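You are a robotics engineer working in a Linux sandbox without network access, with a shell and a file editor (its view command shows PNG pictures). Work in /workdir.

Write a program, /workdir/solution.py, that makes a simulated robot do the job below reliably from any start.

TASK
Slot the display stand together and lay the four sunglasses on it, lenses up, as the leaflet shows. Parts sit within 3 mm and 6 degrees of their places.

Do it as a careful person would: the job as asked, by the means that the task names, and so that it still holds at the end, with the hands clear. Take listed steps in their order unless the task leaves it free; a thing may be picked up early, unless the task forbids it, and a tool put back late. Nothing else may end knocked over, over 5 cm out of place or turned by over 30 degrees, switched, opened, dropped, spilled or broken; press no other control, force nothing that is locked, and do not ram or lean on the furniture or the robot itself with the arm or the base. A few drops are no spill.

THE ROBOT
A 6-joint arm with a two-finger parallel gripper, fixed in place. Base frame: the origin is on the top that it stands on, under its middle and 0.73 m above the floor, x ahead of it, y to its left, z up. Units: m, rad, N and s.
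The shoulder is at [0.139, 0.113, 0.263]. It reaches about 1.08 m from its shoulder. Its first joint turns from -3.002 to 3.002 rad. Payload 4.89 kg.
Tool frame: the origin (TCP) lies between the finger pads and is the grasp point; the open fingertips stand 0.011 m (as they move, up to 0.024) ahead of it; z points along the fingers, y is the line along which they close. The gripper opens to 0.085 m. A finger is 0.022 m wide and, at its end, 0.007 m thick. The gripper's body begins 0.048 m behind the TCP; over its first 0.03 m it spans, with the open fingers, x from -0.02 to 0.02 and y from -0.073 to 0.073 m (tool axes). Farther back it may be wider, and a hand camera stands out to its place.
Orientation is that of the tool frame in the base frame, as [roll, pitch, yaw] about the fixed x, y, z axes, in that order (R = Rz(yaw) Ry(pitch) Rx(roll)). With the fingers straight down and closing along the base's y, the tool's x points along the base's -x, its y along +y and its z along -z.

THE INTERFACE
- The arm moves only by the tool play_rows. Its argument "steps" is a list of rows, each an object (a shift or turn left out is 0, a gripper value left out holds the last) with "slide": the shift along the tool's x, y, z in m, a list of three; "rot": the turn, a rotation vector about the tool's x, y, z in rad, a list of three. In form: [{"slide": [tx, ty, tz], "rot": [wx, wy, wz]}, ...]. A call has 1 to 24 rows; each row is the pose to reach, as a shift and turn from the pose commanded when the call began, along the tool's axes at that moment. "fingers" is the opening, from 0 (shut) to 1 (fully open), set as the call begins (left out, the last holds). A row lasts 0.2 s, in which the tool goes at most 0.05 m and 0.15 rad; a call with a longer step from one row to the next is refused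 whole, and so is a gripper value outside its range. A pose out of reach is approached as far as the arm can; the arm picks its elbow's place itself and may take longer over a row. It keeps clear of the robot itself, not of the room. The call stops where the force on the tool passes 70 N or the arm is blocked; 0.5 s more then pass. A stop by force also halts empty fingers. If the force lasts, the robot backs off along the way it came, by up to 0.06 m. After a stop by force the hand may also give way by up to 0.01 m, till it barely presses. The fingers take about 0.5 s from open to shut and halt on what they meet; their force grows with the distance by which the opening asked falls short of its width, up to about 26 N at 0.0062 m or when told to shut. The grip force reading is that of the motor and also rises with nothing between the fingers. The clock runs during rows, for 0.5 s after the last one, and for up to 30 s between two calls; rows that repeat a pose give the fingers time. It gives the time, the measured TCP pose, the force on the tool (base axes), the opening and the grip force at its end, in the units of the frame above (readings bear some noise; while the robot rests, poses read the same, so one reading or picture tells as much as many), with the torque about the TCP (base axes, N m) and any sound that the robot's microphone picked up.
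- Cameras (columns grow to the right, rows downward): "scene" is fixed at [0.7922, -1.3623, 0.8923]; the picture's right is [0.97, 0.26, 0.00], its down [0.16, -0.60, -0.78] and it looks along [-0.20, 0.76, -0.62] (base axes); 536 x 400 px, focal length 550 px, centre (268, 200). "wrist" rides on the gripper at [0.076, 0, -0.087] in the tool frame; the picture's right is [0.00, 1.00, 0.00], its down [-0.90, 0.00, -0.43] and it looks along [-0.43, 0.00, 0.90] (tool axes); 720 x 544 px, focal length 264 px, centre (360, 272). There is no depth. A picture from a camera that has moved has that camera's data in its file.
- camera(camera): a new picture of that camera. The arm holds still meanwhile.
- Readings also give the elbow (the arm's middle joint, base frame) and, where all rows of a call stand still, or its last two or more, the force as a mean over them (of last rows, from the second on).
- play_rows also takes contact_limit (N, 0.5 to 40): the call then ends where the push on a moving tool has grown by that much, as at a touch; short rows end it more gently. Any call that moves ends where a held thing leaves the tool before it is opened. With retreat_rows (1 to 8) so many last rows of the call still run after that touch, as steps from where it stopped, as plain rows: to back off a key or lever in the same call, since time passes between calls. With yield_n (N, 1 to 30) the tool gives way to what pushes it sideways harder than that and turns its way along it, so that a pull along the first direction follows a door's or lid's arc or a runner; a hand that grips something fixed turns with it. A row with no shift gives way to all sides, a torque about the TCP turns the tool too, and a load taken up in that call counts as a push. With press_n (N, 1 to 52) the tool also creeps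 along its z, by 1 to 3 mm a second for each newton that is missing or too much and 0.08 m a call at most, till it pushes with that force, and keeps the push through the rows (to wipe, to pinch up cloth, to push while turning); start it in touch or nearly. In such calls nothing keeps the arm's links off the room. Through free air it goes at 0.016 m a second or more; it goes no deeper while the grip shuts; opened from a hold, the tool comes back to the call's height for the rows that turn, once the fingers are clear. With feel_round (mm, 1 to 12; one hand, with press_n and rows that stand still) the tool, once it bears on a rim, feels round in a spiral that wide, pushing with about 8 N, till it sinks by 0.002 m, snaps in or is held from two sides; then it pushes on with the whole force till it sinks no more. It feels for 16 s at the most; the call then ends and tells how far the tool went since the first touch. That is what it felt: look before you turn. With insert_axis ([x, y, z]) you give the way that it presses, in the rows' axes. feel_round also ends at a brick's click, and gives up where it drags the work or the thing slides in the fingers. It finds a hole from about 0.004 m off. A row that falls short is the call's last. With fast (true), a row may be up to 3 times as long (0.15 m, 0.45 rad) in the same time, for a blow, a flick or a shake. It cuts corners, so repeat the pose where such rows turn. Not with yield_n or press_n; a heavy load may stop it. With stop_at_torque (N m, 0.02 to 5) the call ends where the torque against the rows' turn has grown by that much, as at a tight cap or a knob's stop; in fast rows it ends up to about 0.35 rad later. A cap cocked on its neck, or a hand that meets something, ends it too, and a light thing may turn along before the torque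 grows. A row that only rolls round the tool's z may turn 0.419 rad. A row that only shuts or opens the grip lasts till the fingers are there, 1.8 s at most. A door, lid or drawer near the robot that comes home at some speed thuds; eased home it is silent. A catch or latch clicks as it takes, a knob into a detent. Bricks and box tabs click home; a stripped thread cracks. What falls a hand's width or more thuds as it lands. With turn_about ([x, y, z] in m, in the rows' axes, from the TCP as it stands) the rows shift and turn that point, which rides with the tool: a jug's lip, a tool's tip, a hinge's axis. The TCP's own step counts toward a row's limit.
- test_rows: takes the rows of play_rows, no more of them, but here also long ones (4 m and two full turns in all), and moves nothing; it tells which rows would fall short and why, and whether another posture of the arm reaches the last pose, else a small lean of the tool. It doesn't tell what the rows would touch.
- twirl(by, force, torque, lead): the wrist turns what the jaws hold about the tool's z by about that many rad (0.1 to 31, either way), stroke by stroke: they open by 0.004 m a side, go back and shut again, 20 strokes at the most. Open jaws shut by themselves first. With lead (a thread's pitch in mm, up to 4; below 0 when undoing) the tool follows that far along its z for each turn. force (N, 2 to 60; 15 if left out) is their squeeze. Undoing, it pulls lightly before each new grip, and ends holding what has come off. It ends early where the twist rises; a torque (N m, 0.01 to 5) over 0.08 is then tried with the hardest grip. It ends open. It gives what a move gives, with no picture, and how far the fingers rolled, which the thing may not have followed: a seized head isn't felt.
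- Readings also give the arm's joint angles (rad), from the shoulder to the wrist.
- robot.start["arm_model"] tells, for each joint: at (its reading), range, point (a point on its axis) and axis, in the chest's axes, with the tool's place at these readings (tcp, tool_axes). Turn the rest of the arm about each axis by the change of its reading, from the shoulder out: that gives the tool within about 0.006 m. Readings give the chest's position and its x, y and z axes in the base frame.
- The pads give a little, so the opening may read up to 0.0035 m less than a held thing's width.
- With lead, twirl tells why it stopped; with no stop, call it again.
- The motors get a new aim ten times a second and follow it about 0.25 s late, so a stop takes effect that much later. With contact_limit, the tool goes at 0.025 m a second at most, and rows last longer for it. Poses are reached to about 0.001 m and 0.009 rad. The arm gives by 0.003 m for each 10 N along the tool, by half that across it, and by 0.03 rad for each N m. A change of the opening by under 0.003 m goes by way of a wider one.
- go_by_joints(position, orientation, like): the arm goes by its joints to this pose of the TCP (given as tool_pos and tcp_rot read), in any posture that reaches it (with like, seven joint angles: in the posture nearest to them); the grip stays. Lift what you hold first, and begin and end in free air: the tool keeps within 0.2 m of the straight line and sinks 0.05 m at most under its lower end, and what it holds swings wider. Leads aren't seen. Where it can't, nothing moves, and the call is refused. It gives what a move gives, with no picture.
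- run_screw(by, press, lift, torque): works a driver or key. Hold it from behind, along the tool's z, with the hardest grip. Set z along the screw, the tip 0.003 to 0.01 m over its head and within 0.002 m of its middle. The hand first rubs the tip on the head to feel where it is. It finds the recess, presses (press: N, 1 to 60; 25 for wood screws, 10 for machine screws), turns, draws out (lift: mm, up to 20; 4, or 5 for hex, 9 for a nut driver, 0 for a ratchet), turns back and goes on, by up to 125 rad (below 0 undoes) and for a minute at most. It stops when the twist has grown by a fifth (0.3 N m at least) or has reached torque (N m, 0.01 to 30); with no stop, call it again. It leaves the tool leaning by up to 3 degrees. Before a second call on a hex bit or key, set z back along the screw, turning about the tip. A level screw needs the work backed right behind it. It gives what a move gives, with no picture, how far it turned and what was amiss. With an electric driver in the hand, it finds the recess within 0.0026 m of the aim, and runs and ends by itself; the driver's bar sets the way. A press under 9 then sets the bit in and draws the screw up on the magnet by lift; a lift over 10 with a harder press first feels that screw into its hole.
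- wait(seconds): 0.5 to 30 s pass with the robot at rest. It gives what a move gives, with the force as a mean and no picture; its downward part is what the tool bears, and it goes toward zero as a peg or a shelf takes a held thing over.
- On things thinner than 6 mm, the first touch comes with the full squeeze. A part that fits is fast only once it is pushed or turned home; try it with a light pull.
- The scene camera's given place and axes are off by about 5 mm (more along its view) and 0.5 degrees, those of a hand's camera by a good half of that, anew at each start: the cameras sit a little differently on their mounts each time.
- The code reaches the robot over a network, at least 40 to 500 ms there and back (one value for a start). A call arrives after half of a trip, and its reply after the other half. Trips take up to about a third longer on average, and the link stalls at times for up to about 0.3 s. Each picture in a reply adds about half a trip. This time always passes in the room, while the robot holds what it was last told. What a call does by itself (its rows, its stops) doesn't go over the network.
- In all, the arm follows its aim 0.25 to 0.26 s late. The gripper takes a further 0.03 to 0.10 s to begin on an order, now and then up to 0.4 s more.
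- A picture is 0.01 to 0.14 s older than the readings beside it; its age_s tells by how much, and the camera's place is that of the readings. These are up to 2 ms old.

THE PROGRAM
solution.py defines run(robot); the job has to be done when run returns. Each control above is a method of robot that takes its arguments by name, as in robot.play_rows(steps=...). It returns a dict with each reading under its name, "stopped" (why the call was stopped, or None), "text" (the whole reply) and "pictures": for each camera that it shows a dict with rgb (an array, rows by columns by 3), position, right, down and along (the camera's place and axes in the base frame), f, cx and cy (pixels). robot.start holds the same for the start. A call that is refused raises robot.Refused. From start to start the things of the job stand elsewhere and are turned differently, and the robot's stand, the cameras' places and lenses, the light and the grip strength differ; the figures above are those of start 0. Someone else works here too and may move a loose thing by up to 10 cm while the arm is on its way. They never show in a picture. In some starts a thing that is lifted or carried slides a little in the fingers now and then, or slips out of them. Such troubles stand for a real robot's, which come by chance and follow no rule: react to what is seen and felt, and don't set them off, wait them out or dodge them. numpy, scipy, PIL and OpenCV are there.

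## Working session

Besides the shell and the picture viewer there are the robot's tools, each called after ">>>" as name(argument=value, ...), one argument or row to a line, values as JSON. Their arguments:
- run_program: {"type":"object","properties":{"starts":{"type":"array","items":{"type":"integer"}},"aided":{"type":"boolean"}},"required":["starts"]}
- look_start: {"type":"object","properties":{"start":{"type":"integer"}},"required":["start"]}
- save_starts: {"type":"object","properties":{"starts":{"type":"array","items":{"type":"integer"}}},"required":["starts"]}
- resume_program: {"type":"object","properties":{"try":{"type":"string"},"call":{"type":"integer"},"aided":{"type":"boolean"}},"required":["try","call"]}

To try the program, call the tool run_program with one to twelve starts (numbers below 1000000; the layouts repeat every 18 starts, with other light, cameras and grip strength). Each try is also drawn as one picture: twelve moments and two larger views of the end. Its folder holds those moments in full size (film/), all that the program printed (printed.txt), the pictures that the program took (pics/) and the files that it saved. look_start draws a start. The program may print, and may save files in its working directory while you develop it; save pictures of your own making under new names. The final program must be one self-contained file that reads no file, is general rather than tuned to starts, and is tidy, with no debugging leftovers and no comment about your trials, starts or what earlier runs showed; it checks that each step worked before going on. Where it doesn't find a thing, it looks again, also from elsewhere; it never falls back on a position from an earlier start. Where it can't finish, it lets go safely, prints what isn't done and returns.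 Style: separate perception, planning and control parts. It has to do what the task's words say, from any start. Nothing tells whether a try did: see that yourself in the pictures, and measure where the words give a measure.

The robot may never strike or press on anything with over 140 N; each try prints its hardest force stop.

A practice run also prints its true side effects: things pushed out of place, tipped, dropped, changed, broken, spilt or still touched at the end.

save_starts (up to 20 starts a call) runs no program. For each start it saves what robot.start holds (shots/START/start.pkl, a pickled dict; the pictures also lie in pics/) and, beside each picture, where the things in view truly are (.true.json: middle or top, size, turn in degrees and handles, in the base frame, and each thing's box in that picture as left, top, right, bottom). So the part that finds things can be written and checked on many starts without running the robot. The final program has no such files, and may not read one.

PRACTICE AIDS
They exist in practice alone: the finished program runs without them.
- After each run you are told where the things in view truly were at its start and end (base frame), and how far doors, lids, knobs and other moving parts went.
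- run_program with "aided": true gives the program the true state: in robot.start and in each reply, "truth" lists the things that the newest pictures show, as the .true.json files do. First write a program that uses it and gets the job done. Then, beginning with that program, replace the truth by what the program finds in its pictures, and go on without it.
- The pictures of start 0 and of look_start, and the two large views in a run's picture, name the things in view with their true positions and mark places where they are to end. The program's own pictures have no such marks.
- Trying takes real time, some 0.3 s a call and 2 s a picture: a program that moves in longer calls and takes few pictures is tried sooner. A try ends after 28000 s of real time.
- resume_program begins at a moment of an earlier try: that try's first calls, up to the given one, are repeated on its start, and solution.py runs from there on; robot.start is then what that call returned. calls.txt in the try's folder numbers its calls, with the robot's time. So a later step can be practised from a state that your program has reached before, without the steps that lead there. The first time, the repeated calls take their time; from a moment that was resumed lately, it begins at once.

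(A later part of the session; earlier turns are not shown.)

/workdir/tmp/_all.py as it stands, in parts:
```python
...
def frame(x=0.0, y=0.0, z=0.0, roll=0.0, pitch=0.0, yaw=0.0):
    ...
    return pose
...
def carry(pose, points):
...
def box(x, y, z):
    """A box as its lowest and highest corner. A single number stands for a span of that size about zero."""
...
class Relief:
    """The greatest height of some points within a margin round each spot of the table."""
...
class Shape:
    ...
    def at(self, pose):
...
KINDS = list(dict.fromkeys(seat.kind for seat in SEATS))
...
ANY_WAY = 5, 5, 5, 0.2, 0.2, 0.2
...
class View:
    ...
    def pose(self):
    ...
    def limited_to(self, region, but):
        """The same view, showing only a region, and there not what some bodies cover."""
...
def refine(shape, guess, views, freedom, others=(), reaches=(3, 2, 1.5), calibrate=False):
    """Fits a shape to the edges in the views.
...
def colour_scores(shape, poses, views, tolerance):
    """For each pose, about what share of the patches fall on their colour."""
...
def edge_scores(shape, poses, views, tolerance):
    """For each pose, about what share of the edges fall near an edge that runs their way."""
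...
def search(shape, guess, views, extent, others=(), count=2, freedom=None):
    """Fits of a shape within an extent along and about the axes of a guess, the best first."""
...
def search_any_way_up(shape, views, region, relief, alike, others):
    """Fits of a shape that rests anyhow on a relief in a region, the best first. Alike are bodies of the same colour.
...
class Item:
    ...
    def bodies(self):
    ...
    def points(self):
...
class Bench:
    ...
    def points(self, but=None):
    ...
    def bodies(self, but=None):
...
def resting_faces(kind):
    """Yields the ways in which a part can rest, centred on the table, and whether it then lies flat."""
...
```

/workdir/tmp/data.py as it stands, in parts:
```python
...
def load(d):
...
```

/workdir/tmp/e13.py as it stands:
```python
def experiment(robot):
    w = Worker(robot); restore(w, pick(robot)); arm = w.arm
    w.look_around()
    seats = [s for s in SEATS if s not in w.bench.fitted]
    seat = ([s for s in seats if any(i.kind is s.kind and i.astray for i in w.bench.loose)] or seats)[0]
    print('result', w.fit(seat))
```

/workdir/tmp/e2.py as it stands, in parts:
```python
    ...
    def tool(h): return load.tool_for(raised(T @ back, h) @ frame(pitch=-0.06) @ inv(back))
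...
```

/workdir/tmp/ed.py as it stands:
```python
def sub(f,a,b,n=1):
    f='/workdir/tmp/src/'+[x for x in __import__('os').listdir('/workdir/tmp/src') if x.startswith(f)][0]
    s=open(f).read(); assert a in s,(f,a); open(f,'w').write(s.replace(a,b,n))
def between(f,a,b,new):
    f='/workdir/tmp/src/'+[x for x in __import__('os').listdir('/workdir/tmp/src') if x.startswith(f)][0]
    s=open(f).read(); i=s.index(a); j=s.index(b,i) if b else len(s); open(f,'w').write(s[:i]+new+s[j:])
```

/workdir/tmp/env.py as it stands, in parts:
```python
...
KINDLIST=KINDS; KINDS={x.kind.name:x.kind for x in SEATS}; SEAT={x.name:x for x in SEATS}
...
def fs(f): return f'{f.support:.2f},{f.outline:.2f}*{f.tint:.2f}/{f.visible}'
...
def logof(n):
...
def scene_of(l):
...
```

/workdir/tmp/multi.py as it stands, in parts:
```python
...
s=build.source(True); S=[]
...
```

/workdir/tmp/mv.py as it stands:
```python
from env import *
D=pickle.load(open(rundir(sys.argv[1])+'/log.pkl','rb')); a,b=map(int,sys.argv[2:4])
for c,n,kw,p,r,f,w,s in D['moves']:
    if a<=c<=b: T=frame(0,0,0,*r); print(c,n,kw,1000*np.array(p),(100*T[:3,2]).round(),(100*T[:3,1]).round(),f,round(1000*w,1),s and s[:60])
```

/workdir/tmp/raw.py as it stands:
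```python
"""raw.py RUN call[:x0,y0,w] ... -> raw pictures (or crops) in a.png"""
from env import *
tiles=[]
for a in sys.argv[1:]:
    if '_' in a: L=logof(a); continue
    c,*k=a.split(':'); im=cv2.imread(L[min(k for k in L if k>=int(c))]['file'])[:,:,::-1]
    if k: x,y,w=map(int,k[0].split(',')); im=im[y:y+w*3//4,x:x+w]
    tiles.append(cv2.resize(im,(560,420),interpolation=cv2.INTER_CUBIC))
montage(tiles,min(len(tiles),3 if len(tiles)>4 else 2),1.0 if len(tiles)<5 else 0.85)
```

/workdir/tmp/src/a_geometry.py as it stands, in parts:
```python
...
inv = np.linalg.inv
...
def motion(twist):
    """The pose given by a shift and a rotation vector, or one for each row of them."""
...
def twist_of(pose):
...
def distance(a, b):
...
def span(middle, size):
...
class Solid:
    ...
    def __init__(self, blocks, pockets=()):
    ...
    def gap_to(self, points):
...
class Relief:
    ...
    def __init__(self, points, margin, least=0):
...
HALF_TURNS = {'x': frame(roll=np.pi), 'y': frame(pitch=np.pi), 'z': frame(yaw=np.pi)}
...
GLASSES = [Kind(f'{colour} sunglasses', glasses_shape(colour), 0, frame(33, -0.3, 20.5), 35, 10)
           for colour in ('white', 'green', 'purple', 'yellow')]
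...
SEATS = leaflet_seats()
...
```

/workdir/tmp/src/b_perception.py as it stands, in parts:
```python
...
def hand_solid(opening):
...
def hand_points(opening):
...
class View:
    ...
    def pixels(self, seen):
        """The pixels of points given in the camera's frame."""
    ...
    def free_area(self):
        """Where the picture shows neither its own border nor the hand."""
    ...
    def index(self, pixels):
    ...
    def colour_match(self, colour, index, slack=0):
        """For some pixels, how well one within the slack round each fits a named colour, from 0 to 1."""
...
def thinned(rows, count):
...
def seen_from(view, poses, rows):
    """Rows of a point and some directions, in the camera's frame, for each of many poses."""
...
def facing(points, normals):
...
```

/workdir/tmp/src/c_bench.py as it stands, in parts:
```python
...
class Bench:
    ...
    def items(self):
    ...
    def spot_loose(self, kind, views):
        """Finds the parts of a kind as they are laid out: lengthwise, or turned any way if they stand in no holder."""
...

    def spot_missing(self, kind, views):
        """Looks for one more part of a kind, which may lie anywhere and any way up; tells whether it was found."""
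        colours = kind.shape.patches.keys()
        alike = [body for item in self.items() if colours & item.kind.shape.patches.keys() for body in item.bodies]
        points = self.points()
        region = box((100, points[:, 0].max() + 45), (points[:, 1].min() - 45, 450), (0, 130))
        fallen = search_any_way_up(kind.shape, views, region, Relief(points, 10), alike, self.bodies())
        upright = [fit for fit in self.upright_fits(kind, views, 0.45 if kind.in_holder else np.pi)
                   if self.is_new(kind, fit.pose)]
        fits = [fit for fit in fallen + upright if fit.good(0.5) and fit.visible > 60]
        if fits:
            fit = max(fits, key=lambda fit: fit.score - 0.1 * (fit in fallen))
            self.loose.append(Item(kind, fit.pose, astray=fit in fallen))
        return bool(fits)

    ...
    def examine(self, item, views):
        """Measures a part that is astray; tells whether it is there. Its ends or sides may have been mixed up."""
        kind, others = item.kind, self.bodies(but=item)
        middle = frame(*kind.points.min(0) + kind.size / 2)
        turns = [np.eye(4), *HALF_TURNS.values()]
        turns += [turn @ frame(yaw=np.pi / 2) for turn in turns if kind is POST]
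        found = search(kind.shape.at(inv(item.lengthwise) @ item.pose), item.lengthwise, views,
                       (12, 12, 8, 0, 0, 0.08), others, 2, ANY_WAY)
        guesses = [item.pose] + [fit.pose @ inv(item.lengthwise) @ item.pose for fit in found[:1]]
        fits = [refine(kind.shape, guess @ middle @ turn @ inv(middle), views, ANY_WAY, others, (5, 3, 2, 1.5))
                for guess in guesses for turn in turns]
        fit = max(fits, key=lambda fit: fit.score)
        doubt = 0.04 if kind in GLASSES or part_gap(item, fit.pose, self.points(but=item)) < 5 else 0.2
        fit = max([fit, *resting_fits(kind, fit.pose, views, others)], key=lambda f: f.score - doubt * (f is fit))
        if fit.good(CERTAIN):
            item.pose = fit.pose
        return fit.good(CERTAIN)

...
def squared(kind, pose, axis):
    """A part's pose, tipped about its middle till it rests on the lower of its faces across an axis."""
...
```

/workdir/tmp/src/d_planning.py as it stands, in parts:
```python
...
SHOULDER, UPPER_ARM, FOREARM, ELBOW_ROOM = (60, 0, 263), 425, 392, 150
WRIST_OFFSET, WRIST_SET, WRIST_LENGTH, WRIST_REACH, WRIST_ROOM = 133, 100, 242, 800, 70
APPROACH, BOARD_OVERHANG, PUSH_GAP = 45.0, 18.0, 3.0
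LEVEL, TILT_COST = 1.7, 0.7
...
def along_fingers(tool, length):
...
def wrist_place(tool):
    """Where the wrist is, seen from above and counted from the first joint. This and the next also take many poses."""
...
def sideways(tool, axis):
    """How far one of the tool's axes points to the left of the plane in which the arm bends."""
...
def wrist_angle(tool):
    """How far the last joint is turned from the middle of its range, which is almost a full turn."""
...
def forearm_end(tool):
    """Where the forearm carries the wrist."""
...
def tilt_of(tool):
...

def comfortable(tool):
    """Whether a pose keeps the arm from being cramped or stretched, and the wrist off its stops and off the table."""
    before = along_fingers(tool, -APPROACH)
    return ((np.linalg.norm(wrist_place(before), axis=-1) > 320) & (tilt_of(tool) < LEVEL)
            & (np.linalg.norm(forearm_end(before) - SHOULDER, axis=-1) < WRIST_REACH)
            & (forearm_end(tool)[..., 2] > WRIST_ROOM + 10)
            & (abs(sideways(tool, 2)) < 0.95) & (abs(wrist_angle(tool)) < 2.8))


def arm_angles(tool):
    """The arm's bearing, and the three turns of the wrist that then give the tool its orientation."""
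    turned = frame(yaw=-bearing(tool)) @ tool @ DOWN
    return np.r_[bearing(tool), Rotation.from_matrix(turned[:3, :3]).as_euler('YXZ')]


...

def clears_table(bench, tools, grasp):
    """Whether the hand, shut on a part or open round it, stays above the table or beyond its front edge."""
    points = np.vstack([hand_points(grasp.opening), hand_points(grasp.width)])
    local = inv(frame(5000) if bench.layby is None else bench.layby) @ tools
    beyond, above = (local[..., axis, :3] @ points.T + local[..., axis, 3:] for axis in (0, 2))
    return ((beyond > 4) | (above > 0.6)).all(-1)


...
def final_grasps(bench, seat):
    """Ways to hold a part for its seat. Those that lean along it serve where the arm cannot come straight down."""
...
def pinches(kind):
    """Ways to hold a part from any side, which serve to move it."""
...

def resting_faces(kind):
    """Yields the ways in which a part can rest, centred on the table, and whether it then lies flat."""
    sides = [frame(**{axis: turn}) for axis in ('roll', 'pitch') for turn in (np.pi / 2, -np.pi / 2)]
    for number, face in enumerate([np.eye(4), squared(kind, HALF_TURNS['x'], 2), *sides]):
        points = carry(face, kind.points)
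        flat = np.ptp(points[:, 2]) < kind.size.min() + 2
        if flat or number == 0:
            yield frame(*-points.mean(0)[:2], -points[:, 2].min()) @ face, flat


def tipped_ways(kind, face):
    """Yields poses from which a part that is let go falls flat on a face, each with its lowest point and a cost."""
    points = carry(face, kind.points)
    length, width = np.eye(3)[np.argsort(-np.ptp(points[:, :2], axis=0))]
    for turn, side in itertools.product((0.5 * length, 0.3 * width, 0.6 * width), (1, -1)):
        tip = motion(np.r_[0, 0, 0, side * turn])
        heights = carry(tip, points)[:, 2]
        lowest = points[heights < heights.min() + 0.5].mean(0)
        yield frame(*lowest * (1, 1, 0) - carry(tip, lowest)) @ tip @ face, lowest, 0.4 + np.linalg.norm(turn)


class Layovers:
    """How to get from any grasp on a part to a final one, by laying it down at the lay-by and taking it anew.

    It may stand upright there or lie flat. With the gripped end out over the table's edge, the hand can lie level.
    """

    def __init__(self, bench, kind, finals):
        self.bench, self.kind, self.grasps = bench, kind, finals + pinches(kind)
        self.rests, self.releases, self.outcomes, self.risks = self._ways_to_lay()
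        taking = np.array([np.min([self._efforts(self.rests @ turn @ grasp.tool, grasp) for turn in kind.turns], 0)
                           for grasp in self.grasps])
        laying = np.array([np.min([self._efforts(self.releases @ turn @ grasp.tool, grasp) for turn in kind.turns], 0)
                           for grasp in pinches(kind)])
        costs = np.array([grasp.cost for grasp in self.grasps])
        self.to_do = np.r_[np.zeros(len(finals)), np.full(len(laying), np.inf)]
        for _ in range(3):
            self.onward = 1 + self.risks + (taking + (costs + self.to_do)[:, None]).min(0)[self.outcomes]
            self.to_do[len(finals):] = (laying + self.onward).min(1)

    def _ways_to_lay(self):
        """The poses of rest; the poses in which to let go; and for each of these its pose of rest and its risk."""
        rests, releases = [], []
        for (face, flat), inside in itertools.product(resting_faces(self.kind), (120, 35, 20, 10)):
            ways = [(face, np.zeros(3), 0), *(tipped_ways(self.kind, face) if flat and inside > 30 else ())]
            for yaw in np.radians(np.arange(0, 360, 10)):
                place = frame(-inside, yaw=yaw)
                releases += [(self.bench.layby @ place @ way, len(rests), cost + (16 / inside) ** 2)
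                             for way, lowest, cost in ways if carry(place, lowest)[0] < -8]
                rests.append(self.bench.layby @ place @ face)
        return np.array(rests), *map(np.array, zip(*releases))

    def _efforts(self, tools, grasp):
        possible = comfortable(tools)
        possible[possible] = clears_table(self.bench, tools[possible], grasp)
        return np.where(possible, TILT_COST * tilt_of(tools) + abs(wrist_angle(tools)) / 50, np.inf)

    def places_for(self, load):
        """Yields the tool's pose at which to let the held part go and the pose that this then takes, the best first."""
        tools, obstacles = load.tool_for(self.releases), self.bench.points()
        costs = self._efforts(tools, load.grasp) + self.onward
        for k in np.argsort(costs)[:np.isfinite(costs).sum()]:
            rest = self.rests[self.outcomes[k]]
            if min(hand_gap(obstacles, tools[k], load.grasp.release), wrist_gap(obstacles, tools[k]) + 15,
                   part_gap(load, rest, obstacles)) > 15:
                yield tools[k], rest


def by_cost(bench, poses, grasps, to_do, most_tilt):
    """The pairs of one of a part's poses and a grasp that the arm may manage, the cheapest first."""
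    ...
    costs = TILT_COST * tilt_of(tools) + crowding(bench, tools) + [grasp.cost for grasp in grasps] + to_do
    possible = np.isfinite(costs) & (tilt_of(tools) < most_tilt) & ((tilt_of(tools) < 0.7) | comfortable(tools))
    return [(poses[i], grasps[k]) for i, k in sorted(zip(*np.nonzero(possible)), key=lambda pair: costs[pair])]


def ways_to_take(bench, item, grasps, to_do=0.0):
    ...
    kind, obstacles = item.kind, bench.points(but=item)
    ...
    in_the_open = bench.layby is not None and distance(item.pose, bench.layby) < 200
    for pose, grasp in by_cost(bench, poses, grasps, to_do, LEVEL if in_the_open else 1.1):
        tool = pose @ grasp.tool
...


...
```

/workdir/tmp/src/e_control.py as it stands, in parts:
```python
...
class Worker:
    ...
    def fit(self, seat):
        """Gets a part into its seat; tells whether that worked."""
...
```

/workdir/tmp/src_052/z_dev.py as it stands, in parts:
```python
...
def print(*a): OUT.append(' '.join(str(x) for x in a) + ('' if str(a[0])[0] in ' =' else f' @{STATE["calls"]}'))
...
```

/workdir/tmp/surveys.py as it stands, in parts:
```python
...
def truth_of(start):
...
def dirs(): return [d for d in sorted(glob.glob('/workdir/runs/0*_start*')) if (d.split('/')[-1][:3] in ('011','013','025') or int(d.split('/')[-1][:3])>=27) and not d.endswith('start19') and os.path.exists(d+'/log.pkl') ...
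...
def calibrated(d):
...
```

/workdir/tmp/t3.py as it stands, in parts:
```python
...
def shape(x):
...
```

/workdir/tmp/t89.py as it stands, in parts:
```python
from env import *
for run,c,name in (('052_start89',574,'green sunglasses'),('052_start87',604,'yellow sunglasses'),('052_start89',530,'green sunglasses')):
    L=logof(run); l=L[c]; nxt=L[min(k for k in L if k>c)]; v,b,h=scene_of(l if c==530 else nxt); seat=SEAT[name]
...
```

```bash
cd /workdir/tmp; python3 mv.py 056_start87 620 634; python3 raw.py 056_start87 633 635 644 648
```

```text
620 11 {'contact_limit': 4} [570.3 159.9  29.9] [-54. -63. -56.] [ 76. -65.   1.] [0.3, 0.0, -0.1] 13.9 None
621 2 {'fingers': 0.0} [570.3 160.1  30.4] [-54. -63. -56.] [ 76. -65.   0.] [-0.5, -0.1, 1.9] 6.0 None
622 5 {} [570.  160.3  59.3] [-54. -63. -56.] [ 76. -65.   0.] [0.7, 0.0, -1.0] 6.0 None
624 4 {} [568.9 160.4 101. ] [-54. -63. -56.] [ 76. -65.   0.] [-0.9, 0.1, -0.7] 6.0 None
625 24 {} [572.2 140.6 100.7] [-96. -17. -22.] [ -1.  80. -60.] [-0.2, 0.6, -0.2] 6.0 None
626 8 {} [573.5 135.9 100.5] [-100.   -0.   -8.] [ -0. 100.   0.] [0.6, -0.3, -1.1] 6.0 None
627 6 {'contact_limit': 5} [573.5 135.5  69.5] [-100.   -0.   -8.] [ -0. 100.  -0.] [-0.6, 0.5, -0.5] 6.0 None
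628 24 {'contact_limit': 1.5} [573.1 135.9  43.8] [-100.   -0.   -7.] [ -0. 100.  -0.] [0.3, 0.2, -0.1] 6.0 stopped in row 24: the force on the tool changed by as much 
629 2 {'fingers': 0.1588235294117647} [572.9 135.1  43.8] [-100.   -0.   -7.] [ -0. 100.  -0.] [0.2, -0.6, 0.0] 13.5 None
630 6 {} [617.2 135.8  47.3] [-100.   -0.   -8.] [ -0. 100.  -0.] [0.5, 0.0, -0.7] 13.5 None
631 4 {} [617.5 137.2  84.8] [-100.   -0.   -8.] [ -0. 100.  -0.] [0.1, -0.2, 0.6] 13.5 None
632 19 {'fingers': 0.23529411764705882} [599.5 183.2 113.7] [   0.   -0. -100.] [ -0. 100.  -0.] [0.0, -0.3, 0.5] 19.5 None
634 9 {'fingers': 0.23529411764705882} [598.5  99.3 112.7] [   0.    0. -100.] [  0. 100.   0.] [-0.1, 0.3, 0.0] 19.5 None
```

View /workdir/tmp/a.png

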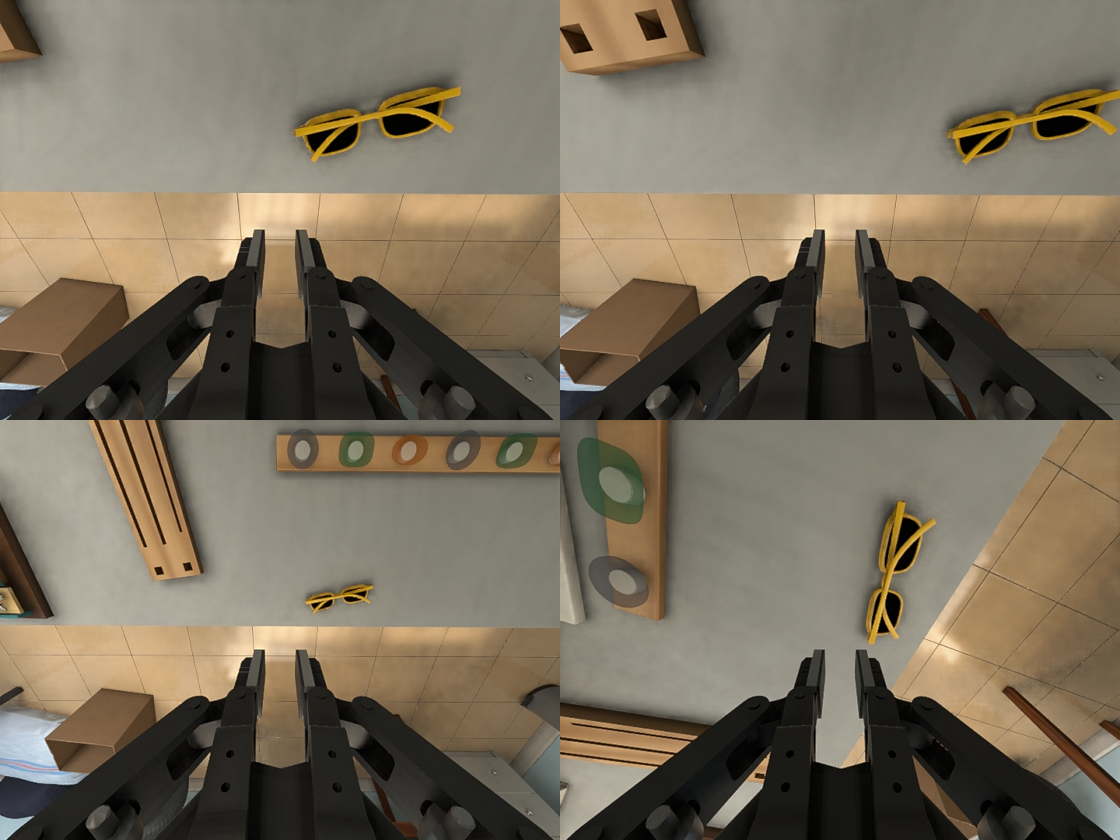

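```bash
cd /workdir/tmp; cat bm.py; cat > t91.py <<'EOF'
from env import *
import _all
L=logof('056_start87'); kind=KINDS['yellow sunglasses']
ks=[k for k in L if 636<k<=644]; print(ks); V=[scene_of(L[k])[0] for k in ks]; v,b,h=scene_of(L[644])
C=[scene_of(L[k])[0] for k in (646,648)]
face=[f for f,_ in resting_faces(kind)][1]
fs_=search(kind.shape.at(face),frame(520,257),C,(40,40,0,0,0,np.pi),count=4); true=fs_[0].pose@face; print(fs(fs_[0]),true[:3,3])
print('wide',fs(refine(kind.shape,true,V,ANY_WAY,b.bodies())))
false=scene_of(L[646])[1].loose[0].pose
pts=b.points(); region=box((100, pts[:, 0].max() + 45), (pts[:, 1].min() - 45, 450), (0, 130))
M=[v.limited_to(region,[]) for v in V]
for tol in 14*0.7**np.arange(8):
    P=np.array([true,false]); print(round(tol,1),colour_scores(kind.shape,P,M,tol),edge_scores(kind.shape,P,M,tol))
vb=_all.varied_best
def spy(poses,scores,count,alike):
    r=vb(poses,scores,count,alike); d=lambda P:np.linalg.norm(P[:,:3,:3]@kind.points[::50].T+P[:,:3,3:]-carry(true,kind.points[::50]).T,axis=1).max(1)
    print('  nearest in',d(poses).min().round(1),'kept',d(r).min().round(1),'score',scores[d(poses).argmin()].round(2),np.sort(scores)[::-1][[0,min(240,len(scores)-1)]]); return r
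_all.varied_best=spy
print([fs(f) for f in search_any_way_up(kind.shape,V,region,Relief(pts,10),[],b.bodies())[:3]])
EOF
python3 t91.py
```

```text
"""benchmark of spot_missing on every first look after a slip"""
from env import *
import re,surveys
def cases(pats):
    for d in sorted(sum((glob.glob(f'/workdir/runs/{p}*') for p in pats),[])):
        try: T=open(d+'/trace.txt').read(); L=logof(d.split('/')[-1])
        except Exception: continue
        for name,c in re.findall(r': the (.*) slipped out of the fingers @(\d+)',T):
            C=[k for k in L if k>int(c)][:4]
            if not C: continue
            C=C[:4 if L[C[0]]['state'].get('layby') is not None else 3]
            yield d.split('/')[-1],int(c),KINDS[name],[L[k] for k in C]
if __name__=='__main__':
  for run,c,kind,ls in cases(sys.argv[1].split(',')):
    if len(sys.argv)>2 and not any(w in kind.name for w in sys.argv[2].split(',')): continue
    V=[scene_of(l)[0] for l in ls]; b=scene_of(ls[-1])[1]
    T=[1000*np.array(t['centre']) for l in ls for t in l['truth'] or [] if surveys.NAMES.get(t['name'],t['name'])==kind.name]
    T=[t for t in T if all(np.linalg.norm(t-i.pose[:3,3])>17 for i in b.items() if i.kind is kind)]
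    import _all; got={}; orig=search_any_way_up
    def spy(*a,**k): got['f']=orig(*a,**k); return got['f']
    _all.search_any_way_up=spy; t0=time.time(); ok=b.spot_missing(kind,V)
    p=b.loose[-1].pose[:3,3] if ok else None
    print(run,c,kind.name,'found' if ok else 'NONE',ok and b.loose[-1].astray,p,'err',round(np.linalg.norm(p-T[0]),1) if ok and T else None,[fs(f) for f in got['f'][:2]],f'{time.time()-t0:.0f}s',flush=True)
[638, 640, 642, 644]
0.98,0.98*0.90/123 [532.2  262.36  19.96]
wide 0.98,0.97*0.72/153
14.0 [0.62 0.56] [0.75 0.74]
9.8 [0.5  0.44] [0.72 0.7 ]
6.9 [0.38 0.38] [0.68 0.65]
4.8 [0.38 0.38] [0.63 0.59]
3.4 [0.32 0.26] [0.58 0.53]
2.4 [0.32 0.26] [0.53 0.47]
1.6 [0.32 0.26] [0.49 0.41]
1.2 [0.25 0.18] [0.45 0.36]
  nearest in 14.6 kept 36.0 score 0.47 [0.7  0.51]
  nearest in 19.9 kept 29.8 score 0.48 [0.69 0.5 ]
  nearest in 22.1 kept 25.3 score 0.42 [0.65 0.47]
  nearest in 21.6 kept 21.6 score 0.46 [0.66 0.5 ]
  nearest in 17.3 kept 19.3 score 0.33 [0.64 0.41]
  nearest in 16.3 kept 18.3 score 0.36 [0.61 0.47]
  nearest in 20.6 kept 135.5 score 0.33 [0.59 0.5 ]
  nearest in 134.5 kept 135.4 score 0.2 [0.54 0.34]
  nearest in 135.4 kept 710.2 score -233 [   0 -239]
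['1.00,1.00*0.68/354', '0.95,0.95*0.63/348', '0.79,0.79*0.50/150']
```

```bash
cd /workdir/tmp; cat > t92.py <<'EOF'
exec(open('t91.py').read().split("for tol in")[0])
for c,rows in kind.shape.patches.items():
    print(c,len(rows),(rows[:,1,2]<0).sum())
    for nm,VV in (('wide',M),('close',C)):
      for v in VV:
        p,n=seen_from(v,true[None],rows); i=v.index(v.pixels(p)); sh=v.free_area[i]&facing(p,n); m=v.colour_match(c,i,0)
        print('  ',nm,sh.sum(),m[sh].round(1))
r=box(span(520,130),span(257,130),(0,80))
t=time.time(); F=search_any_way_up(kind.shape,C,r,Relief(pts,10),[],b.bodies()); print([(fs(f),f.pose[2,2].round(2)) for f in F[:3]],time.time()-t)
EOF
python3 t92.py
```

```text
[638, 640, 642, 644]
0.98,0.98*0.90/123 [532.2  262.36  19.96]
wide 0.98,0.97*0.72/153
yellow 172 118
   wide 0 []
   wide 0 []
   wide 118 [1.  1.  1.  0.9 1.  1.  1.  0.2 0.7 1.  1.  1.  1.  1.  1.  1.  1.  1.  1.  1.  1.  1.  1.  1.  1.  1.  1.  1.  1.  1.  0.  0.  0.1 0.  1.  1.  1.  1.  1.  1.  1.  1.
 1.  1.  1.  1.  1.  1.  1.  1.  1.  1.  1.  0.7 1.  1.  1.  1.  1.  1.  1.  1.  1.  1.  1.  1.  1.  1.  1.  1.  1.  1.  1.  1.  1.  1.  1.  1.  1.  1.  1.  1.  1.  1.
 1.  1.  1.  1.  1.  1.  1.  1.  1.  1.  1.  1.  1.  1.  1.  1.  1.  1.  1.  1.  1.  1.  1.  1.  1.  1.  1.  1.  1.  1.  1.  1.  1.  0. ]
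   wide 118 [1.  1.  0.9 0.  1.  1.  1.  0.  0.2 1.  1.  1.  1.  1.  1.  1.  1.  1.  1.  1.  1.  1.  1.  1.  1.  1.  1.  1.  1.  0.2 0.7 0.4 0.  1.  1.  0.9 1.  1.  1.  1.  1.  1.
 1.  1.  1.  1.  1.  1.  1.  1.  1.  1.  1.  1.  0.1 1.  1.  1.  1.  1.  1.  1.  1.  1.  1.  1.  1.  1.  1.  1.  1.  1.  1.  1.  1.  1.  1.  1.  1.  1.  1.  1.  1.  1.
 1.  1.  1.  1.  1.  1.  1.  1.  1.  1.  1.  1.  1.  1.  1.  1.  1.  1.  1.  1.  1.  1.  1.  1.  1.  1.  1.  1.  1.  1.  1.  1.  1.  0. ]
   close 118 [1.  1.  1.  1.  1.  1.  1.  1.  1.  1.  1.  1.  1.  1.  1.  1.  1.  1.  1.  1.  1.  1.  1.  1.  1.  1.  1.  1.  1.  1.  1.  1.  1.  1.  1.  1.  1.  1.  1.  1.  1.  1.
 1.  1.  1.  1.  1.  1.  1.  1.  1.  1.  1.  1.  0.1 1.  1.  1.  1.  1.  1.  1.  1.  1.  1.  1.  1.  1.  1.  1.  1.  1.  1.  1.  1.  1.  1.  1.  1.  1.  1.  1.  1.  1.
 1.  1.  1.  1.  1.  1.  1.  1.  1.  1.  1.  1.  1.  1.  1.  1.  1.  1.  1.  1.  1.  1.  1.  1.  1.  1.  1.  1.  1.  1.  1.  1.  1.  0.1]
   close 118 [1.  1.  1.  1.  1.  1.  0.1 1.  1.  1.  1.  1.  1.  1.  1.  1.  1.  1.  1.  1.  1.  1.  1.  1.  1.  1.  1.  1.  1.  1.  1.  1.  1.  1.  1.  1.  1.  1.  1.  1.  1.  1.
 1.  1.  1.  1.  1.  1.  1.  1.  1.  1.  1.  1.  1.  1.  1.  1.  1.  1.  1.  1.  1.  1.  1.  1.  1.  1.  1.  1.  1.  1.  1.  1.  1.  1.  1.  1.  1.  1.  1.  1.  1.  1.
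 1.  1.  1.  1.  1.  1.  1.  1.  1.  1.  1.  1.  1.  1.  1.  1.  1.  1.  1.  1.  1.  1.  1.  1.  1.  1.  1.  1.  1.  1.  1.  1.  1.  1. ]
black 36 12
   wide 0 []
   wide 0 []
   wide 12 [0. 0. 0. 0. 0. 0. 0. 0. 1. 0. 0. 0.]
   wide 12 [0.  1.  1.  0.  0.  0.  0.  1.  1.  0.6 0.  0. ]
   close 12 [1. 1. 1. 1. 0. 1. 1. 1. 1. 1. 1. 1.]
   close 12 [1. 1. 1. 1. 1. 0. 0. 1. 1. 0. 1. 0.]
[('0.93,0.93*0.97/115', np.float64(-0.98)), ('0.99,0.99*0.90/114', np.float64(-1.0)), ('0.90,0.89*0.95/126', np.float64(-0.99))] 3.208632230758667
```

```bash
cd /workdir/tmp; cat > p4.py <<'EOF'
from ed import *
between('c_', "    def spot_missing", "        upright = [fit for fit", '''    def fallen_fits(self, kind, views, region, but=None):
        """Fits of a part that rests any way up within a region, away from the known things of its colour."""
        others = [item for item in self.items() if item is not but]
        alike = [body for item in others if item.kind.shape.patches.keys() & kind.shape.patches for body in item.bodies]
        return search_any_way_up(kind.shape, views, region, Relief(self.points(but), 10), alike, self.bodies(but))

    def spot_missing(self, kind, views):
        """Looks for one more part of a kind, which may lie anywhere and any way up; tells whether it was found."""
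        points = self.points()
        region = box((100, points[:, 0].max() + 45), (points[:, 1].min() - 45, 450), (0, 130))
        fallen = self.fallen_fits(kind, views, region)
''')
sub('c_', """        guesses = [item.pose] + [fit.pose @ inv(item.lengthwise) @ item.pose for fit in found[:1]]
""", """        guesses = [item.pose] + [fit.pose @ inv(item.lengthwise) @ item.pose for fit in found[:1]]
        region = np.array([item.points.min(0) - 30, item.points.max(0) + 30]).clip((-np.inf, -np.inf, 0))
        guesses += [fit.pose for fit in self.fallen_fits(kind, views, region, item)[:1]]
""")
between('d_', 'def resting_faces', 'class Layovers', '''def resting_faces(kind):
    """Yields the ways in which a part can rest, centred on the table, each with the risk that it topples."""
    sides = [frame(**{axis: turn}) for axis in ('roll', 'pitch') for turn in (np.pi / 2, -np.pi / 2)]
    for number, face in enumerate([np.eye(4), squared(kind, HALF_TURNS['x'], 2), *sides]):
        points = carry(face, kind.points)
        slimness = np.ptp(points[:, 2]) / kind.size.min() - 1
        if slimness < 0.1 or number == 0:
            yield frame(*-points.mean(0)[:2], -points[:, 2].min()) @ face, slimness / 10


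def tipped_ways(kind, face):
    """Yields poses from which a part that is let go settles on a face, each with its lowest point and a risk.

    Only the sunglasses, which have a right way up, need to be tipped.
    """
    yield face, np.zeros(3), 0
    points = carry(face, kind.points)
    for turn, side in itertools.product([(0.5, 0, 0), (0, 0.3, 0), (0, 0.6, 0)] * (kind in GLASSES), (1, -1)):
        tip = motion(side * np.r_[0, 0, 0, turn])
        heights = carry(tip, points)[:, 2]
        lowest = points[heights < heights.min() + 0.5].mean(0)
        yield frame(*lowest * (1, 1, 0) - carry(tip, lowest)) @ tip @ face, lowest, 0.4 + 2 * max(turn)


''')
between('d_', '    def __init__(self, bench, kind, finals):', '    def _efforts', '''    def __init__(self, bench, kind, finals):
        self.bench, self.kind, self.grasps = bench, kind, finals + pinches(kind)
        self.rests, self.falls, releases = [], [], []
        for face, wobble in resting_faces(kind):
            releases += self._releases_onto(face, wobble)
        self.releases, self.outcomes, self.fall_of, self.risks = map(np.array, zip(*releases))
        self.rests = np.array(self.rests)
        taking = np.array([np.min([self._efforts(self.rests @ turn @ grasp.tool, grasp) for turn in kind.turns], 0)
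                           for grasp in self.grasps])
        laying = np.array([np.min([self._laying(turn @ grasp.tool, grasp) for turn in kind.turns], 0)
                           for grasp in pinches(kind)])
        costs = np.array([grasp.cost for grasp in self.grasps])
        self.to_do = np.r_[np.zeros(len(finals)), np.full(len(laying), np.inf)]
        for _ in range(3):
            self.onward = 1 + self.risks + (taking + (costs + self.to_do)[:, None]).min(0)[self.outcomes]
            self.to_do[len(finals):] = (laying + self.onward).min(1)

    def _releases_onto(self, face, wobble):
        """Adds the poses of rest on a face, and the points that the part sweeps as it settles in each way.

        Yields each pose in which to let go, with the numbers of its pose of rest and its way, and its risk.
        """
        places = [frame(-inside, yaw=yaw) for inside in (120, 35, 20, 10) for yaw in np.radians(np.arange(0, 360, 10))]
        for way, lowest, risk in tipped_ways(self.kind, face):
            for number, place in enumerate(places, len(self.rests)):
                inside = -place[0, 3]
                if carry(place, lowest)[0] < -8 and inside > 30 * (risk > 0) + 100 * (wobble > 0.5):
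                    yield self.bench.layby @ place @ way, number, len(self.falls), risk + wobble + (16 / inside) ** 2
            fall = motion(np.outer(np.linspace(0, 1, 6), twist_of(inv(way) @ face)))
            self.falls.append(np.vstack([carry(pose, thinned(self.kind.points, 150)) for pose in fall[:6 if risk else 1]]))
        self.rests += [self.bench.layby @ place @ face for place in places]

    def _laying(self, tool, grasp):
        """The effort of each way to lay the part down, given the tool's pose in the part's frame."""
        free = np.array([hand_solid(grasp.release).gap_to(carry(inv(tool), fall)) > -1.5 for fall in self.falls])
        return np.where(free[self.fall_of], self._efforts(self.releases @ tool, grasp), np.inf)

''')
sub('d_', "costs = self._efforts(tools, load.grasp) + self.onward", "costs = self._laying(inv(load.hold), load.grasp) + self.onward")
EOF
python3 p4.py; python3 t89.py; cat > t93.py <<'EOF'
from env import *
L=logof('056_start87')
for c in (648,662,702):
    ks=[k for k in L if k<=c][-2:]; V=[scene_of(L[k])[0] for k in ks]; v,b,h=scene_of(L[c]); it=b.loose[0]; t=time.time(); print(c,b.examine(it,V),it.pose[:3,3],it.pose[2,:3], it.points[:,2].min(),time.time()-t)
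EOF
python3 t93.py
```

```text
052_start89 [ 369.61 -288.45   12.49] [ 0.06  0.04 -1.  ] 1.1250064077179296
608 591 11.59025239944458
052_start87 [ 227.34 -222.48   14.31] [ 0.08  0.01 -1.  ] 3.835391505394739
503 488 12.01804780960083
   6.5 [  0.    -9.   -11.45] [  0.   0. 100.] 0.08 8.76 10.3 40.5
   6.5 [  0.    -9.   -11.45] [  0.   0. 100.] 0.08 8.8 10.3 40.5
   6.5 [  0.    -9.   -16.45] [  0.   0. 100.] 0.08 8.76 15.3 44.8
   6.5 [  0.    -9.   -16.45] [  0.   0. 100.] 0.08 8.8 15.3 44.8
  way out [-0.  0.] 0.2194535732269287
   lay [-11.82  -1.92  19.96] [ 0.07 -0.   -1.  ] held [ 0.07 -0.   -1.  ] tool [ 0.06 -0.04 -1.  ] -0.5694936252815498
   take False 35 [54.21 -0.3  10.38] [-0.84  0.48 -0.26] -0.09326951242968697
   lay [-121.4    -2.17    0.  ] [ 0. -0.  1.] held [ 0.56 -0.    0.83] tool [ 0.79 -0.46 -0.4 ] -0.5899792321330886
   take True 35 [32.83  3.68 31.74] [ 0.17  0.29 -0.94] 2.743518334128473
052_start89 [ 451.4  -380.17  104.29] [0.03 0.96 0.29] 87.5416128761553
606 589 9.762279033660889
   4.5 [19.77 28.77 20.  ] [ 25.81 -96.59   1.94] 0.43 9.48 109.5 6.3
   4.5 [19.12 31.18 19.95] [ 25.81 -96.59   1.94] 0.43 9.48 111.8 8.5
   4.5 [24.52 31.9  20.36] [  -0. -100.    0.] 0.3 13.31 114.3 6.5
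  way out [1.95 4.6 ] 0.2045135498046875
   lay [-8.82 -2.37 19.96] [ 0.07 -0.   -1.  ] held [ 0.07 -0.   -1.  ] tool [-0.42  0.91  0.  ] -1.5707963267948335
   take False 35 [51.45 -0.3   4.65] [-0.54 -0.45 -0.71] -2.7497878300717975
   lay [-119.42    2.51    0.  ] [-0.  0.  1.] held [0.56 0.   0.83] tool [-0.98  0.18  0.11] 0.010940206583532102
   take True 35 [32.83  2.32 34.89] [-0.03 -0.18 -0.98] -0.23849362016833975
648 True [532.2  262.36  19.96] [ 0.07  0.   -1.  ] -1.9134915874019498e-11 4.494332790374756
662 True [532.36 262.19  19.96] [ 0.07  0.   -1.  ] -9.809042467168183e-12 4.548846244812012
702 True [532.02 263.15  19.96] [ 0.07  0.   -1.  ] -5.091038701721118e-12 4.492994546890259
```

```bash
cd /workdir/tmp; python3 - <<'EOF'
from ed import *
sub('d_', "for inside in (120, 35, 20, 10) for yaw in np.radians(np.arange(0, 360, 10))]", "for inside in (120, 35, 22, 15, 10) for yaw in np.arange(36) * np.pi / 18]")
EOF
python3 t89.py; python3 multi.py e13.py 052_start86:419 052_start87:577 052_start88:411 052_start89:515
```

```text
052_start89 [ 369.61 -288.45   12.49] [ 0.06  0.04 -1.  ] 1.1250064077179296
608 591 12.031359195709229
052_start87 [ 227.34 -222.48   14.31] [ 0.08  0.01 -1.  ] 3.835391505394739
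503 488 12.059570789337158
   6.5 [  0.    -9.   -11.45] [  0.   0. 100.] 0.08 6.81 10.3 40.5
   6.5 [  0.    -9.   -11.45] [  0.   0. 100.] 0.08 6.86 10.3 40.5
   6.5 [  0.    -9.   -16.45] [  0.   0. 100.] 0.08 6.81 15.3 44.8
   6.5 [  0.    -9.   -18.95] [  0.   0. 100.] 0.08 6.81 17.7 47.1
  way out [-0.  0.] 0.21879100799560547
   lay [-23.46  -2.21  19.96] [ 0.07 -0.   -1.  ] held [ 0.07 -0.   -1.  ] tool [ 0.07 -0.03 -1.  ] -0.3914256065155942
   take False 35 [59.12 -0.3   9.45] [-0.91  0.33 -0.26] -0.06074007093712458
   lay [-121.4    -2.17    0.  ] [ 0. -0.  1.] held [ 0.56 -0.    0.83] tool [ 0.79 -0.46 -0.4 ] -0.6036820281480291
   take True 35 [32.83  3.68 31.74] [ 0.17  0.29 -0.94] 2.743518334128472
052_start89 [ 451.4  -380.17  104.29] [0.03 0.96 0.29] 87.5416128761553
606 589 9.690273761749268
   4.5 [19.77 28.77 20.  ] [ 25.81 -96.59   1.94] 0.43 9.48 109.5 6.3
   4.5 [19.12 31.18 19.95] [ 25.81 -96.59   1.94] 0.43 9.48 111.8 8.5
   4.5 [24.52 31.9  20.36] [  -0. -100.    0.] 0.3 13.31 114.3 6.5
  way out [1.95 4.6 ] 0.19950580596923828
   lay [-8.82 -2.37 19.96] [ 0.07 -0.   -1.  ] held [ 0.07 -0.   -1.  ] tool [-0.42  0.91  0.  ] -1.5707963267948335
   take False 35 [51.45 -0.3   4.65] [-0.54 -0.45 -0.71] -2.7497878300717975
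   lay [-119.42    2.51    0.  ] [-0.  0.  1.] held [0.56 0.   0.83] tool [-0.98  0.18  0.11] 0.010940206583532102
   take True 35 [32.83  2.32 34.89] [-0.03 -0.18 -0.98] -0.23849362016833975
052_start86 422
052_start87 580
052_start88 414
052_start89 518
```

>>> resume_program(
  try="052_start87",
  call=580,
  aided=true,
)

```text
start 87: the program ran to its end; ended at 1836 s after 181 calls; force stops 0; side effects: none; picture: runs/057_start87/film.png
truly, at the start (base frame, m): stand base middle [0.426, -0.436, 0.009], turned 89.0 degrees; stepped cheek middle [0.305, -0.118, 0.057], turned 98.0 degrees; forked post middle [0.475, -0.086, 0.075], turned 98.0 degrees; stepped cheek middle [0.3, -0.083, 0.057], turned 98.0 degrees; forked post middle [0.467, -0.031, 0.075], turned 98.0 degrees; mirror sign middle [0.312, -0.043, 0.054], turned -172.0 degrees; front rail middle [0.486, -0.754, 0.018], turned -178.0 degrees; shelf board middle [0.478, -0.661, 0.015], turned 180.0 degrees; white sunglasses middle [0.487, -0.218, 0.013], turned -165.0 degrees; front rail middle [0.314, -0.761, 0.018], turned -178.0 degrees; shelf board middle [0.292, -0.661, 0.015], turned 180.0 degrees; green sunglasses middle [0.312, -0.279, 0.013], turned -174.0 degrees; front rail middle [0.484, -0.718, 0.018], turned -178.0 degrees; shelf board middle [0.478, -0.581, 0.015], turned 180.0 degrees; purple sunglasses middle [0.469, -0.306, 0.013], turned -179.0 degrees; front rail middle [0.312, -0.725, 0.018], turned -178.0 degrees
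truly, at the end (base frame, m): stand base middle [0.426, -0.436, 0.009], turned 88.0 degrees; stepped cheek middle [0.437, -0.387, 0.057], turned 88.0 degrees; forked post middle [0.295, -0.361, 0.076], turned 88.0 degrees; stepped cheek middle [0.435, -0.487, 0.057], turned 89.0 degrees; forked post middle [0.291, -0.505, 0.076], turned 89.0 degrees; mirror sign middle [0.293, -0.433, 0.172], turned 89.0 degrees; front rail middle [0.494, -0.438, 0.06], turned 89.0 degrees; shelf board middle [0.465, -0.437, 0.063], turned -91.0 degrees; white sunglasses middle [0.529, -0.439, 0.057], turned 89.0 degrees; front rail middle [0.368, -0.435, 0.104], turned 89.0 degrees; shelf board middle [0.339, -0.434, 0.107], turned -91.0 degrees; green sunglasses middle [0.466, -0.438, 0.079], turned 88.0 degrees; front rail middle [0.557, -0.44, 0.038], turned 89.0 degrees; shelf board middle [0.528, -0.439, 0.041], turned -91.0 degrees; purple sunglasses middle [0.401, -0.436, 0.101], turned 88.0 degrees; front rail middle [0.431, -0.437, 0.082], turned 89.0 degrees
yellow sunglasses: no good hold on the yellow sunglasses was found @666
result True @761
end calls 761 clock 1835.8 cpu 94 @761
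```

```bash
cd /workdir/tmp; grep -v "^    \(refine\|search\|length\|peck\|twist\|push\|hold\)" ../runs/057*/trace.txt | cut -c1-220 | head -70
```

```text
    anyway ['0.99,0.99*0.82/143', '0.99,0.99*0.82/143', '0.99,0.99*0.82/145'] [ 230.  -221.1   21. ]
== yellow sunglasses call 588 clock 1388.3 cpu 10
    anyway ['1.00,1.00*0.97/116', '1.00,1.00*0.97/114', '0.98,0.98*0.97/123'] [ 229.4 -221.4   21.4]
  examine 592 True [ 227.5 -222.6   10. ] [-66.8  74.    7.5] [ -5.    5.6 -99.7]
    grasp False 6.5 [  0.  -9. -11.] [  0.   0. 100.] cost 0.14 room 39.1 at [ 227.5 -222.6   10. ] tilt 0.07
    way out [ 0. -0.]
    fingers 0 5.7 [0.4 0.7 0.8]
    fingers 13.5 13.9 [-1.3  0.  -0.1]
  laid 610 [ -23.5   -2.2   20.  3078.9 -542.9  115.5] tool [-26.7   7.2  77. ] [  6.8  -2.3 -99.7]
    anyway ['0.99,0.99*0.97/117', '0.99,0.99*0.97/116', '0.99,0.99*0.97/116'] [578.  140.5  20.6]
  examine 614 True [579.  142.3  10. ] [ 93.7 -34.2   7.5] [  7.   -2.6 -99.7]
    grasp False 6.5 [  0.  -9. -11.] [  0.   0. 100.] cost 0.14 room 20.0 at [579.  142.3  10. ] tilt 0.07
    way out [ 0. -0.]
    fingers 0 5.9 [ 0.1 -0.6  0. ]
    fingers 13.5 13.7 [-0.2 -0.6  0.2]
  laid 629 [ -23.5   -2.2   20.  3078.9 -542.9  115.5] tool [-23.7   7.9  78.5] [  7.   -2.7 -99.7]
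    anyway ['0.98,0.98*0.97/114', '0.98,0.98*0.97/116', '0.97,0.97*0.97/116'] [577.9 141.6  20.8]
  examine 634 True [579.1 143.3  10. ] [ 93.7 -34.2   7.5] [  7.   -2.6 -99.7]
    grasp False 6.5 [  0.  -9. -19.] [  0.   0. 100.] cost 0.26 room 20.0 at [579.1 143.3  10. ] tilt 0.07
    way out [0. 0.]
    fingers 0 5.4 [0.6 0.  0.9]
    fingers 13.5 14.1 [ 0.8 -0.1  0.2]
  laid 647 [ -23.5   -2.2   20.  3078.9 -542.9  115.5] tool [-25.3   8.3  85.3] [  7.2  -1.9 -99.7]
    anyway ['0.99,0.99*0.97/116', '0.99,0.99*0.97/116', '0.98,0.98*0.97/116'] [577.3 141.5  20.3]
  examine 651 True [578.3 143.4  10. ] [ 95.  -30.4   7.5] [  7.1  -2.3 -99.7]
    grasp False 6.5 [  0.  -9. -19.] [  0.   0. 100.] cost 0.26 room 20.0 at [578.3 143.4  10. ] tilt 0.07
    way out [ 0. -0.]
    fingers 0 4.7 [ 0.1 -0.3  0.1]
    fingers 13.5 14.0 [ 0.3  0.1 -0.9]
  laid 666 [ -23.5   -2.2   20.  3078.9 -542.9  115.5] tool [-25.    8.   83.1] [  6.9  -2.3 -99.7]
yellow sunglasses: no good hold on the yellow sunglasses was found @666
    anyway ['0.95,0.95*0.63/163', '0.82,0.81*0.70/172', '0.96,0.96*0.59/161'] [575.  137.9  24.4]
    anyway ['0.99,0.99*0.97/114', '0.99,0.99*0.97/114', '0.99,0.99*0.97/113'] [577.  141.7  20.7]
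  examine 681 True [578.  143.5  10. ] [ 95.3 -29.2   7.5] [  7.2  -2.2 -99.7]
    grasp False 35 [46. -0.  1.] [-33.   0.  94.] cost 0.16 room 20.0 at [578.  143.5  10. ] tilt 0.26
    way out [0. 0.]
    fingers 0 34.3 [ 0.1 -0.4  0.3]
    fingers 42 41.8 [-0.1  1.1 -1. ]
  laid 695 [ -23.5   -2.2   20.  3078.9 -542.9  115.5] tool [ 29.7 -23.2  65.9] [-24.2   8.7 -96.6]
    anyway ['1.00,1.00*0.97/115', '1.00,1.00*0.97/115', '0.99,0.99*0.97/117'] [576.  139.3  20.7]
  examine 700 True [577.  141.1  10. ] [ 95.3 -29.4   7.5] [  7.2  -2.2 -99.7]
    grasp False 6.5 [  5.  -9. -16.] [-26.   0.  97.] cost 0.32 room 20.0 at [577.  141.1  10. ] tilt 0.19
    way out [0. 0.]
    fingers 0 6.0 [-0.2  0.3 -0.3]
    fingers 13.5 14.1 [ 0.1 -0.2 -1. ]
  laid 713 [ -23.5   -2.2   20.  3078.9 -542.9  115.5] tool [-8.2  3.  81.4] [-17.1   6.3 -98.3]
    anyway ['0.99,0.99*0.97/110', '0.99,0.99*0.97/117', '0.99,0.99*0.97/117'] [576.4 141.3  20.8]
  examine 717 True [577.5 142.8  10. ] [ 93.8 -33.9   7.5] [  7.   -2.5 -99.7]
    grasp False 35 [59. -0.  9.] [-98.   0.  19.] cost 0.24 room 20.0 at [577.5 142.8  10. ] tilt 1.31
    way out [ 0. -0.]
    fingers 0 34.5 [-0.1 -0.3  0.1]
    fingers 42 41.9 [0.4 0.2 0.2]
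  laid 733 [-121.4   -2.2    0.     0.    -0.  2618. ] tool [-184.6   34.6   99.3] [ 79.4 -46.1 -39.7]
    anyway ['0.96,0.96*0.92/235', '0.96,0.96*0.92/235', '0.74,0.73*0.86/234'] [487.8 136.1  -0.2]
  examine 737 True [489. 138.  10.] [-84.   54.3  -0. ] [ -0.   0. 100.]
    anyway ['0.99,0.99*0.91/236', '0.99,0.99*0.90/236', '0.98,0.98*0.91/236'] [487.6 135.9  -0.2]
  examine 741 True [488.8 137.9  10. ] [-84.   54.3  -0. ] [ -0.   0. 100.]
    grasp True 35 [33.  4. 32.] [  0. -33. -94.] cost 0.33 room 20.0 at [488.8 137.9  10. ] tilt 0.34
    way out [-0. -0.]
    fingers 0 33.9 [0.4 0.1 1. ]
    fingers 39 39.0 [-0.3  0.   0. ]
  placed yellow sunglasses True [ -0.3  -0.4  -0.  -19.5   2.2 -13.5]
result True @761
end calls 761 clock 1835.8 cpu 94 @761
```

```bash
cd /workdir/tmp; cat > t94.py <<'EOF'
from env import *
L=logof('057_start87'); seat=SEAT['yellow sunglasses']; lo=None
for c in (614,634,651,717):
    ks=[k for k in L if k<=c][-2:]; V=[scene_of(L[k])[0] for k in ks]; v,b,h=scene_of(L[c]); it=b.loose[0]; planned=it.pose; b.examine(it,V)
    lo=lo or Layovers(b,seat.kind,final_grasps(b,seat))
    g=min(lo.grasps,key=lambda g:np.linalg.norm(g.tool[:3,3]-(59.12,-0.3,9.45))+abs(wrist_angle(planned@g.tool)))
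    for p in (planned,it.pose):
        T=p@g.tool; pts=carry(inv(b.layby)@T,np.vstack([hand_points(g.opening),hand_points(g.width)]))
        print(c,comfortable(T),clears_table(b,T,g),'reach',np.linalg.norm(forearm_end(along_fingers(T,-APPROACH))-SHOULDER).round(),'side',sideways(T,2).round(2),'table',np.maximum(pts[:,0]-4,pts[:,2]-0.6).min().round(1))
EOF
python3 t94.py
```

```text
614 True True reach 800.0 side 0.22 table 0.9
614 False True reach 801.0 side 0.22 table 2.4
634 True True reach 800.0 side 0.22 table 0.9
634 False True reach 801.0 side 0.22 table 2.5
651 True True reach 800.0 side 0.22 table 0.9
651 False True reach 805.0 side 0.2 table 3.3
717 True True reach 800.0 side 0.22 table 0.9
717 True True reach 800.0 side 0.22 table 1.0
```

```bash
cd /workdir/tmp; cat > p5.py <<'EOF'
from ed import *
between('d_', 'def comfortable', 'def arm_angles', '''def comfortable(tool, slack=0.0):
    """Whether a pose keeps the arm from being cramped or stretched, and the wrist off its stops and off the table.

    The slack, from 0 to 1, allows for a part that does not lie quite as planned.
    """
    before = along_fingers(tool, -APPROACH)
    return ((np.linalg.norm(wrist_place(before), axis=-1) > 320 - 12 * slack)
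            & (np.linalg.norm(forearm_end(before) - SHOULDER, axis=-1) < WRIST_REACH + 12 * slack)
            & (forearm_end(tool)[..., 2] > WRIST_ROOM + 10 * (1 - slack)) & (tilt_of(tool) < LEVEL + 0.05 * slack)
            & (abs(sideways(tool, 2)) < 0.95 + 0.02 * slack) & (abs(wrist_angle(tool)) < 2.8 + 0.1 * slack))


''')
sub('d_', "def clears_table(bench, tools, grasp):", "def clears_table(bench, tools, grasp, margin=1.5):")
sub('d_', "((beyond > 4) | (above > 0.6))", "((beyond > margin) | (above > 0.6))")
sub('d_', "clears_table(self.bench, tools[possible], grasp)", "clears_table(self.bench, tools[possible], grasp, 4)")
sub('d_', "((tilt_of(tools) < 0.7) | comfortable(tools))", "((tilt_of(tools) < 0.7) | comfortable(tools, 1))")
sub('d_', "LEVEL if in_the_open else 1.1", "np.pi if in_the_open else 1.1")
EOF
python3 p5.py; python3 build.py dev; timeout 560 python3 - <<'EOF'
from env import *
import surveys
for d in [d for d in surveys.dirs() if '/047_' in d]:
    start=int(d.split('start')[-1]); b,V=surveys.calibrated(d); T=surveys.truth_of(start); msg=''
    for k in KINDLIST:
        b.spot_loose(k,[V[0]]+V[4:]); F=[i for i in b.loose if i.kind is k]
        if len(F)!=sum(s.kind is k for s in SEATS): msg+=f' {k.name} count {len(F)};'
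        for u in T:
            if u.kind is k and F:
                f=min(F,key=lambda i:distance(i.pose,u.pose))
                if distance(f.pose,u.pose)>4: msg+=f' {k.name} {distance(f.pose,u.pose):.0f}mm;'
    print(start,msg,flush=True)
EOF
```

```text
72 
73 
74 
76 
78 
83 
```

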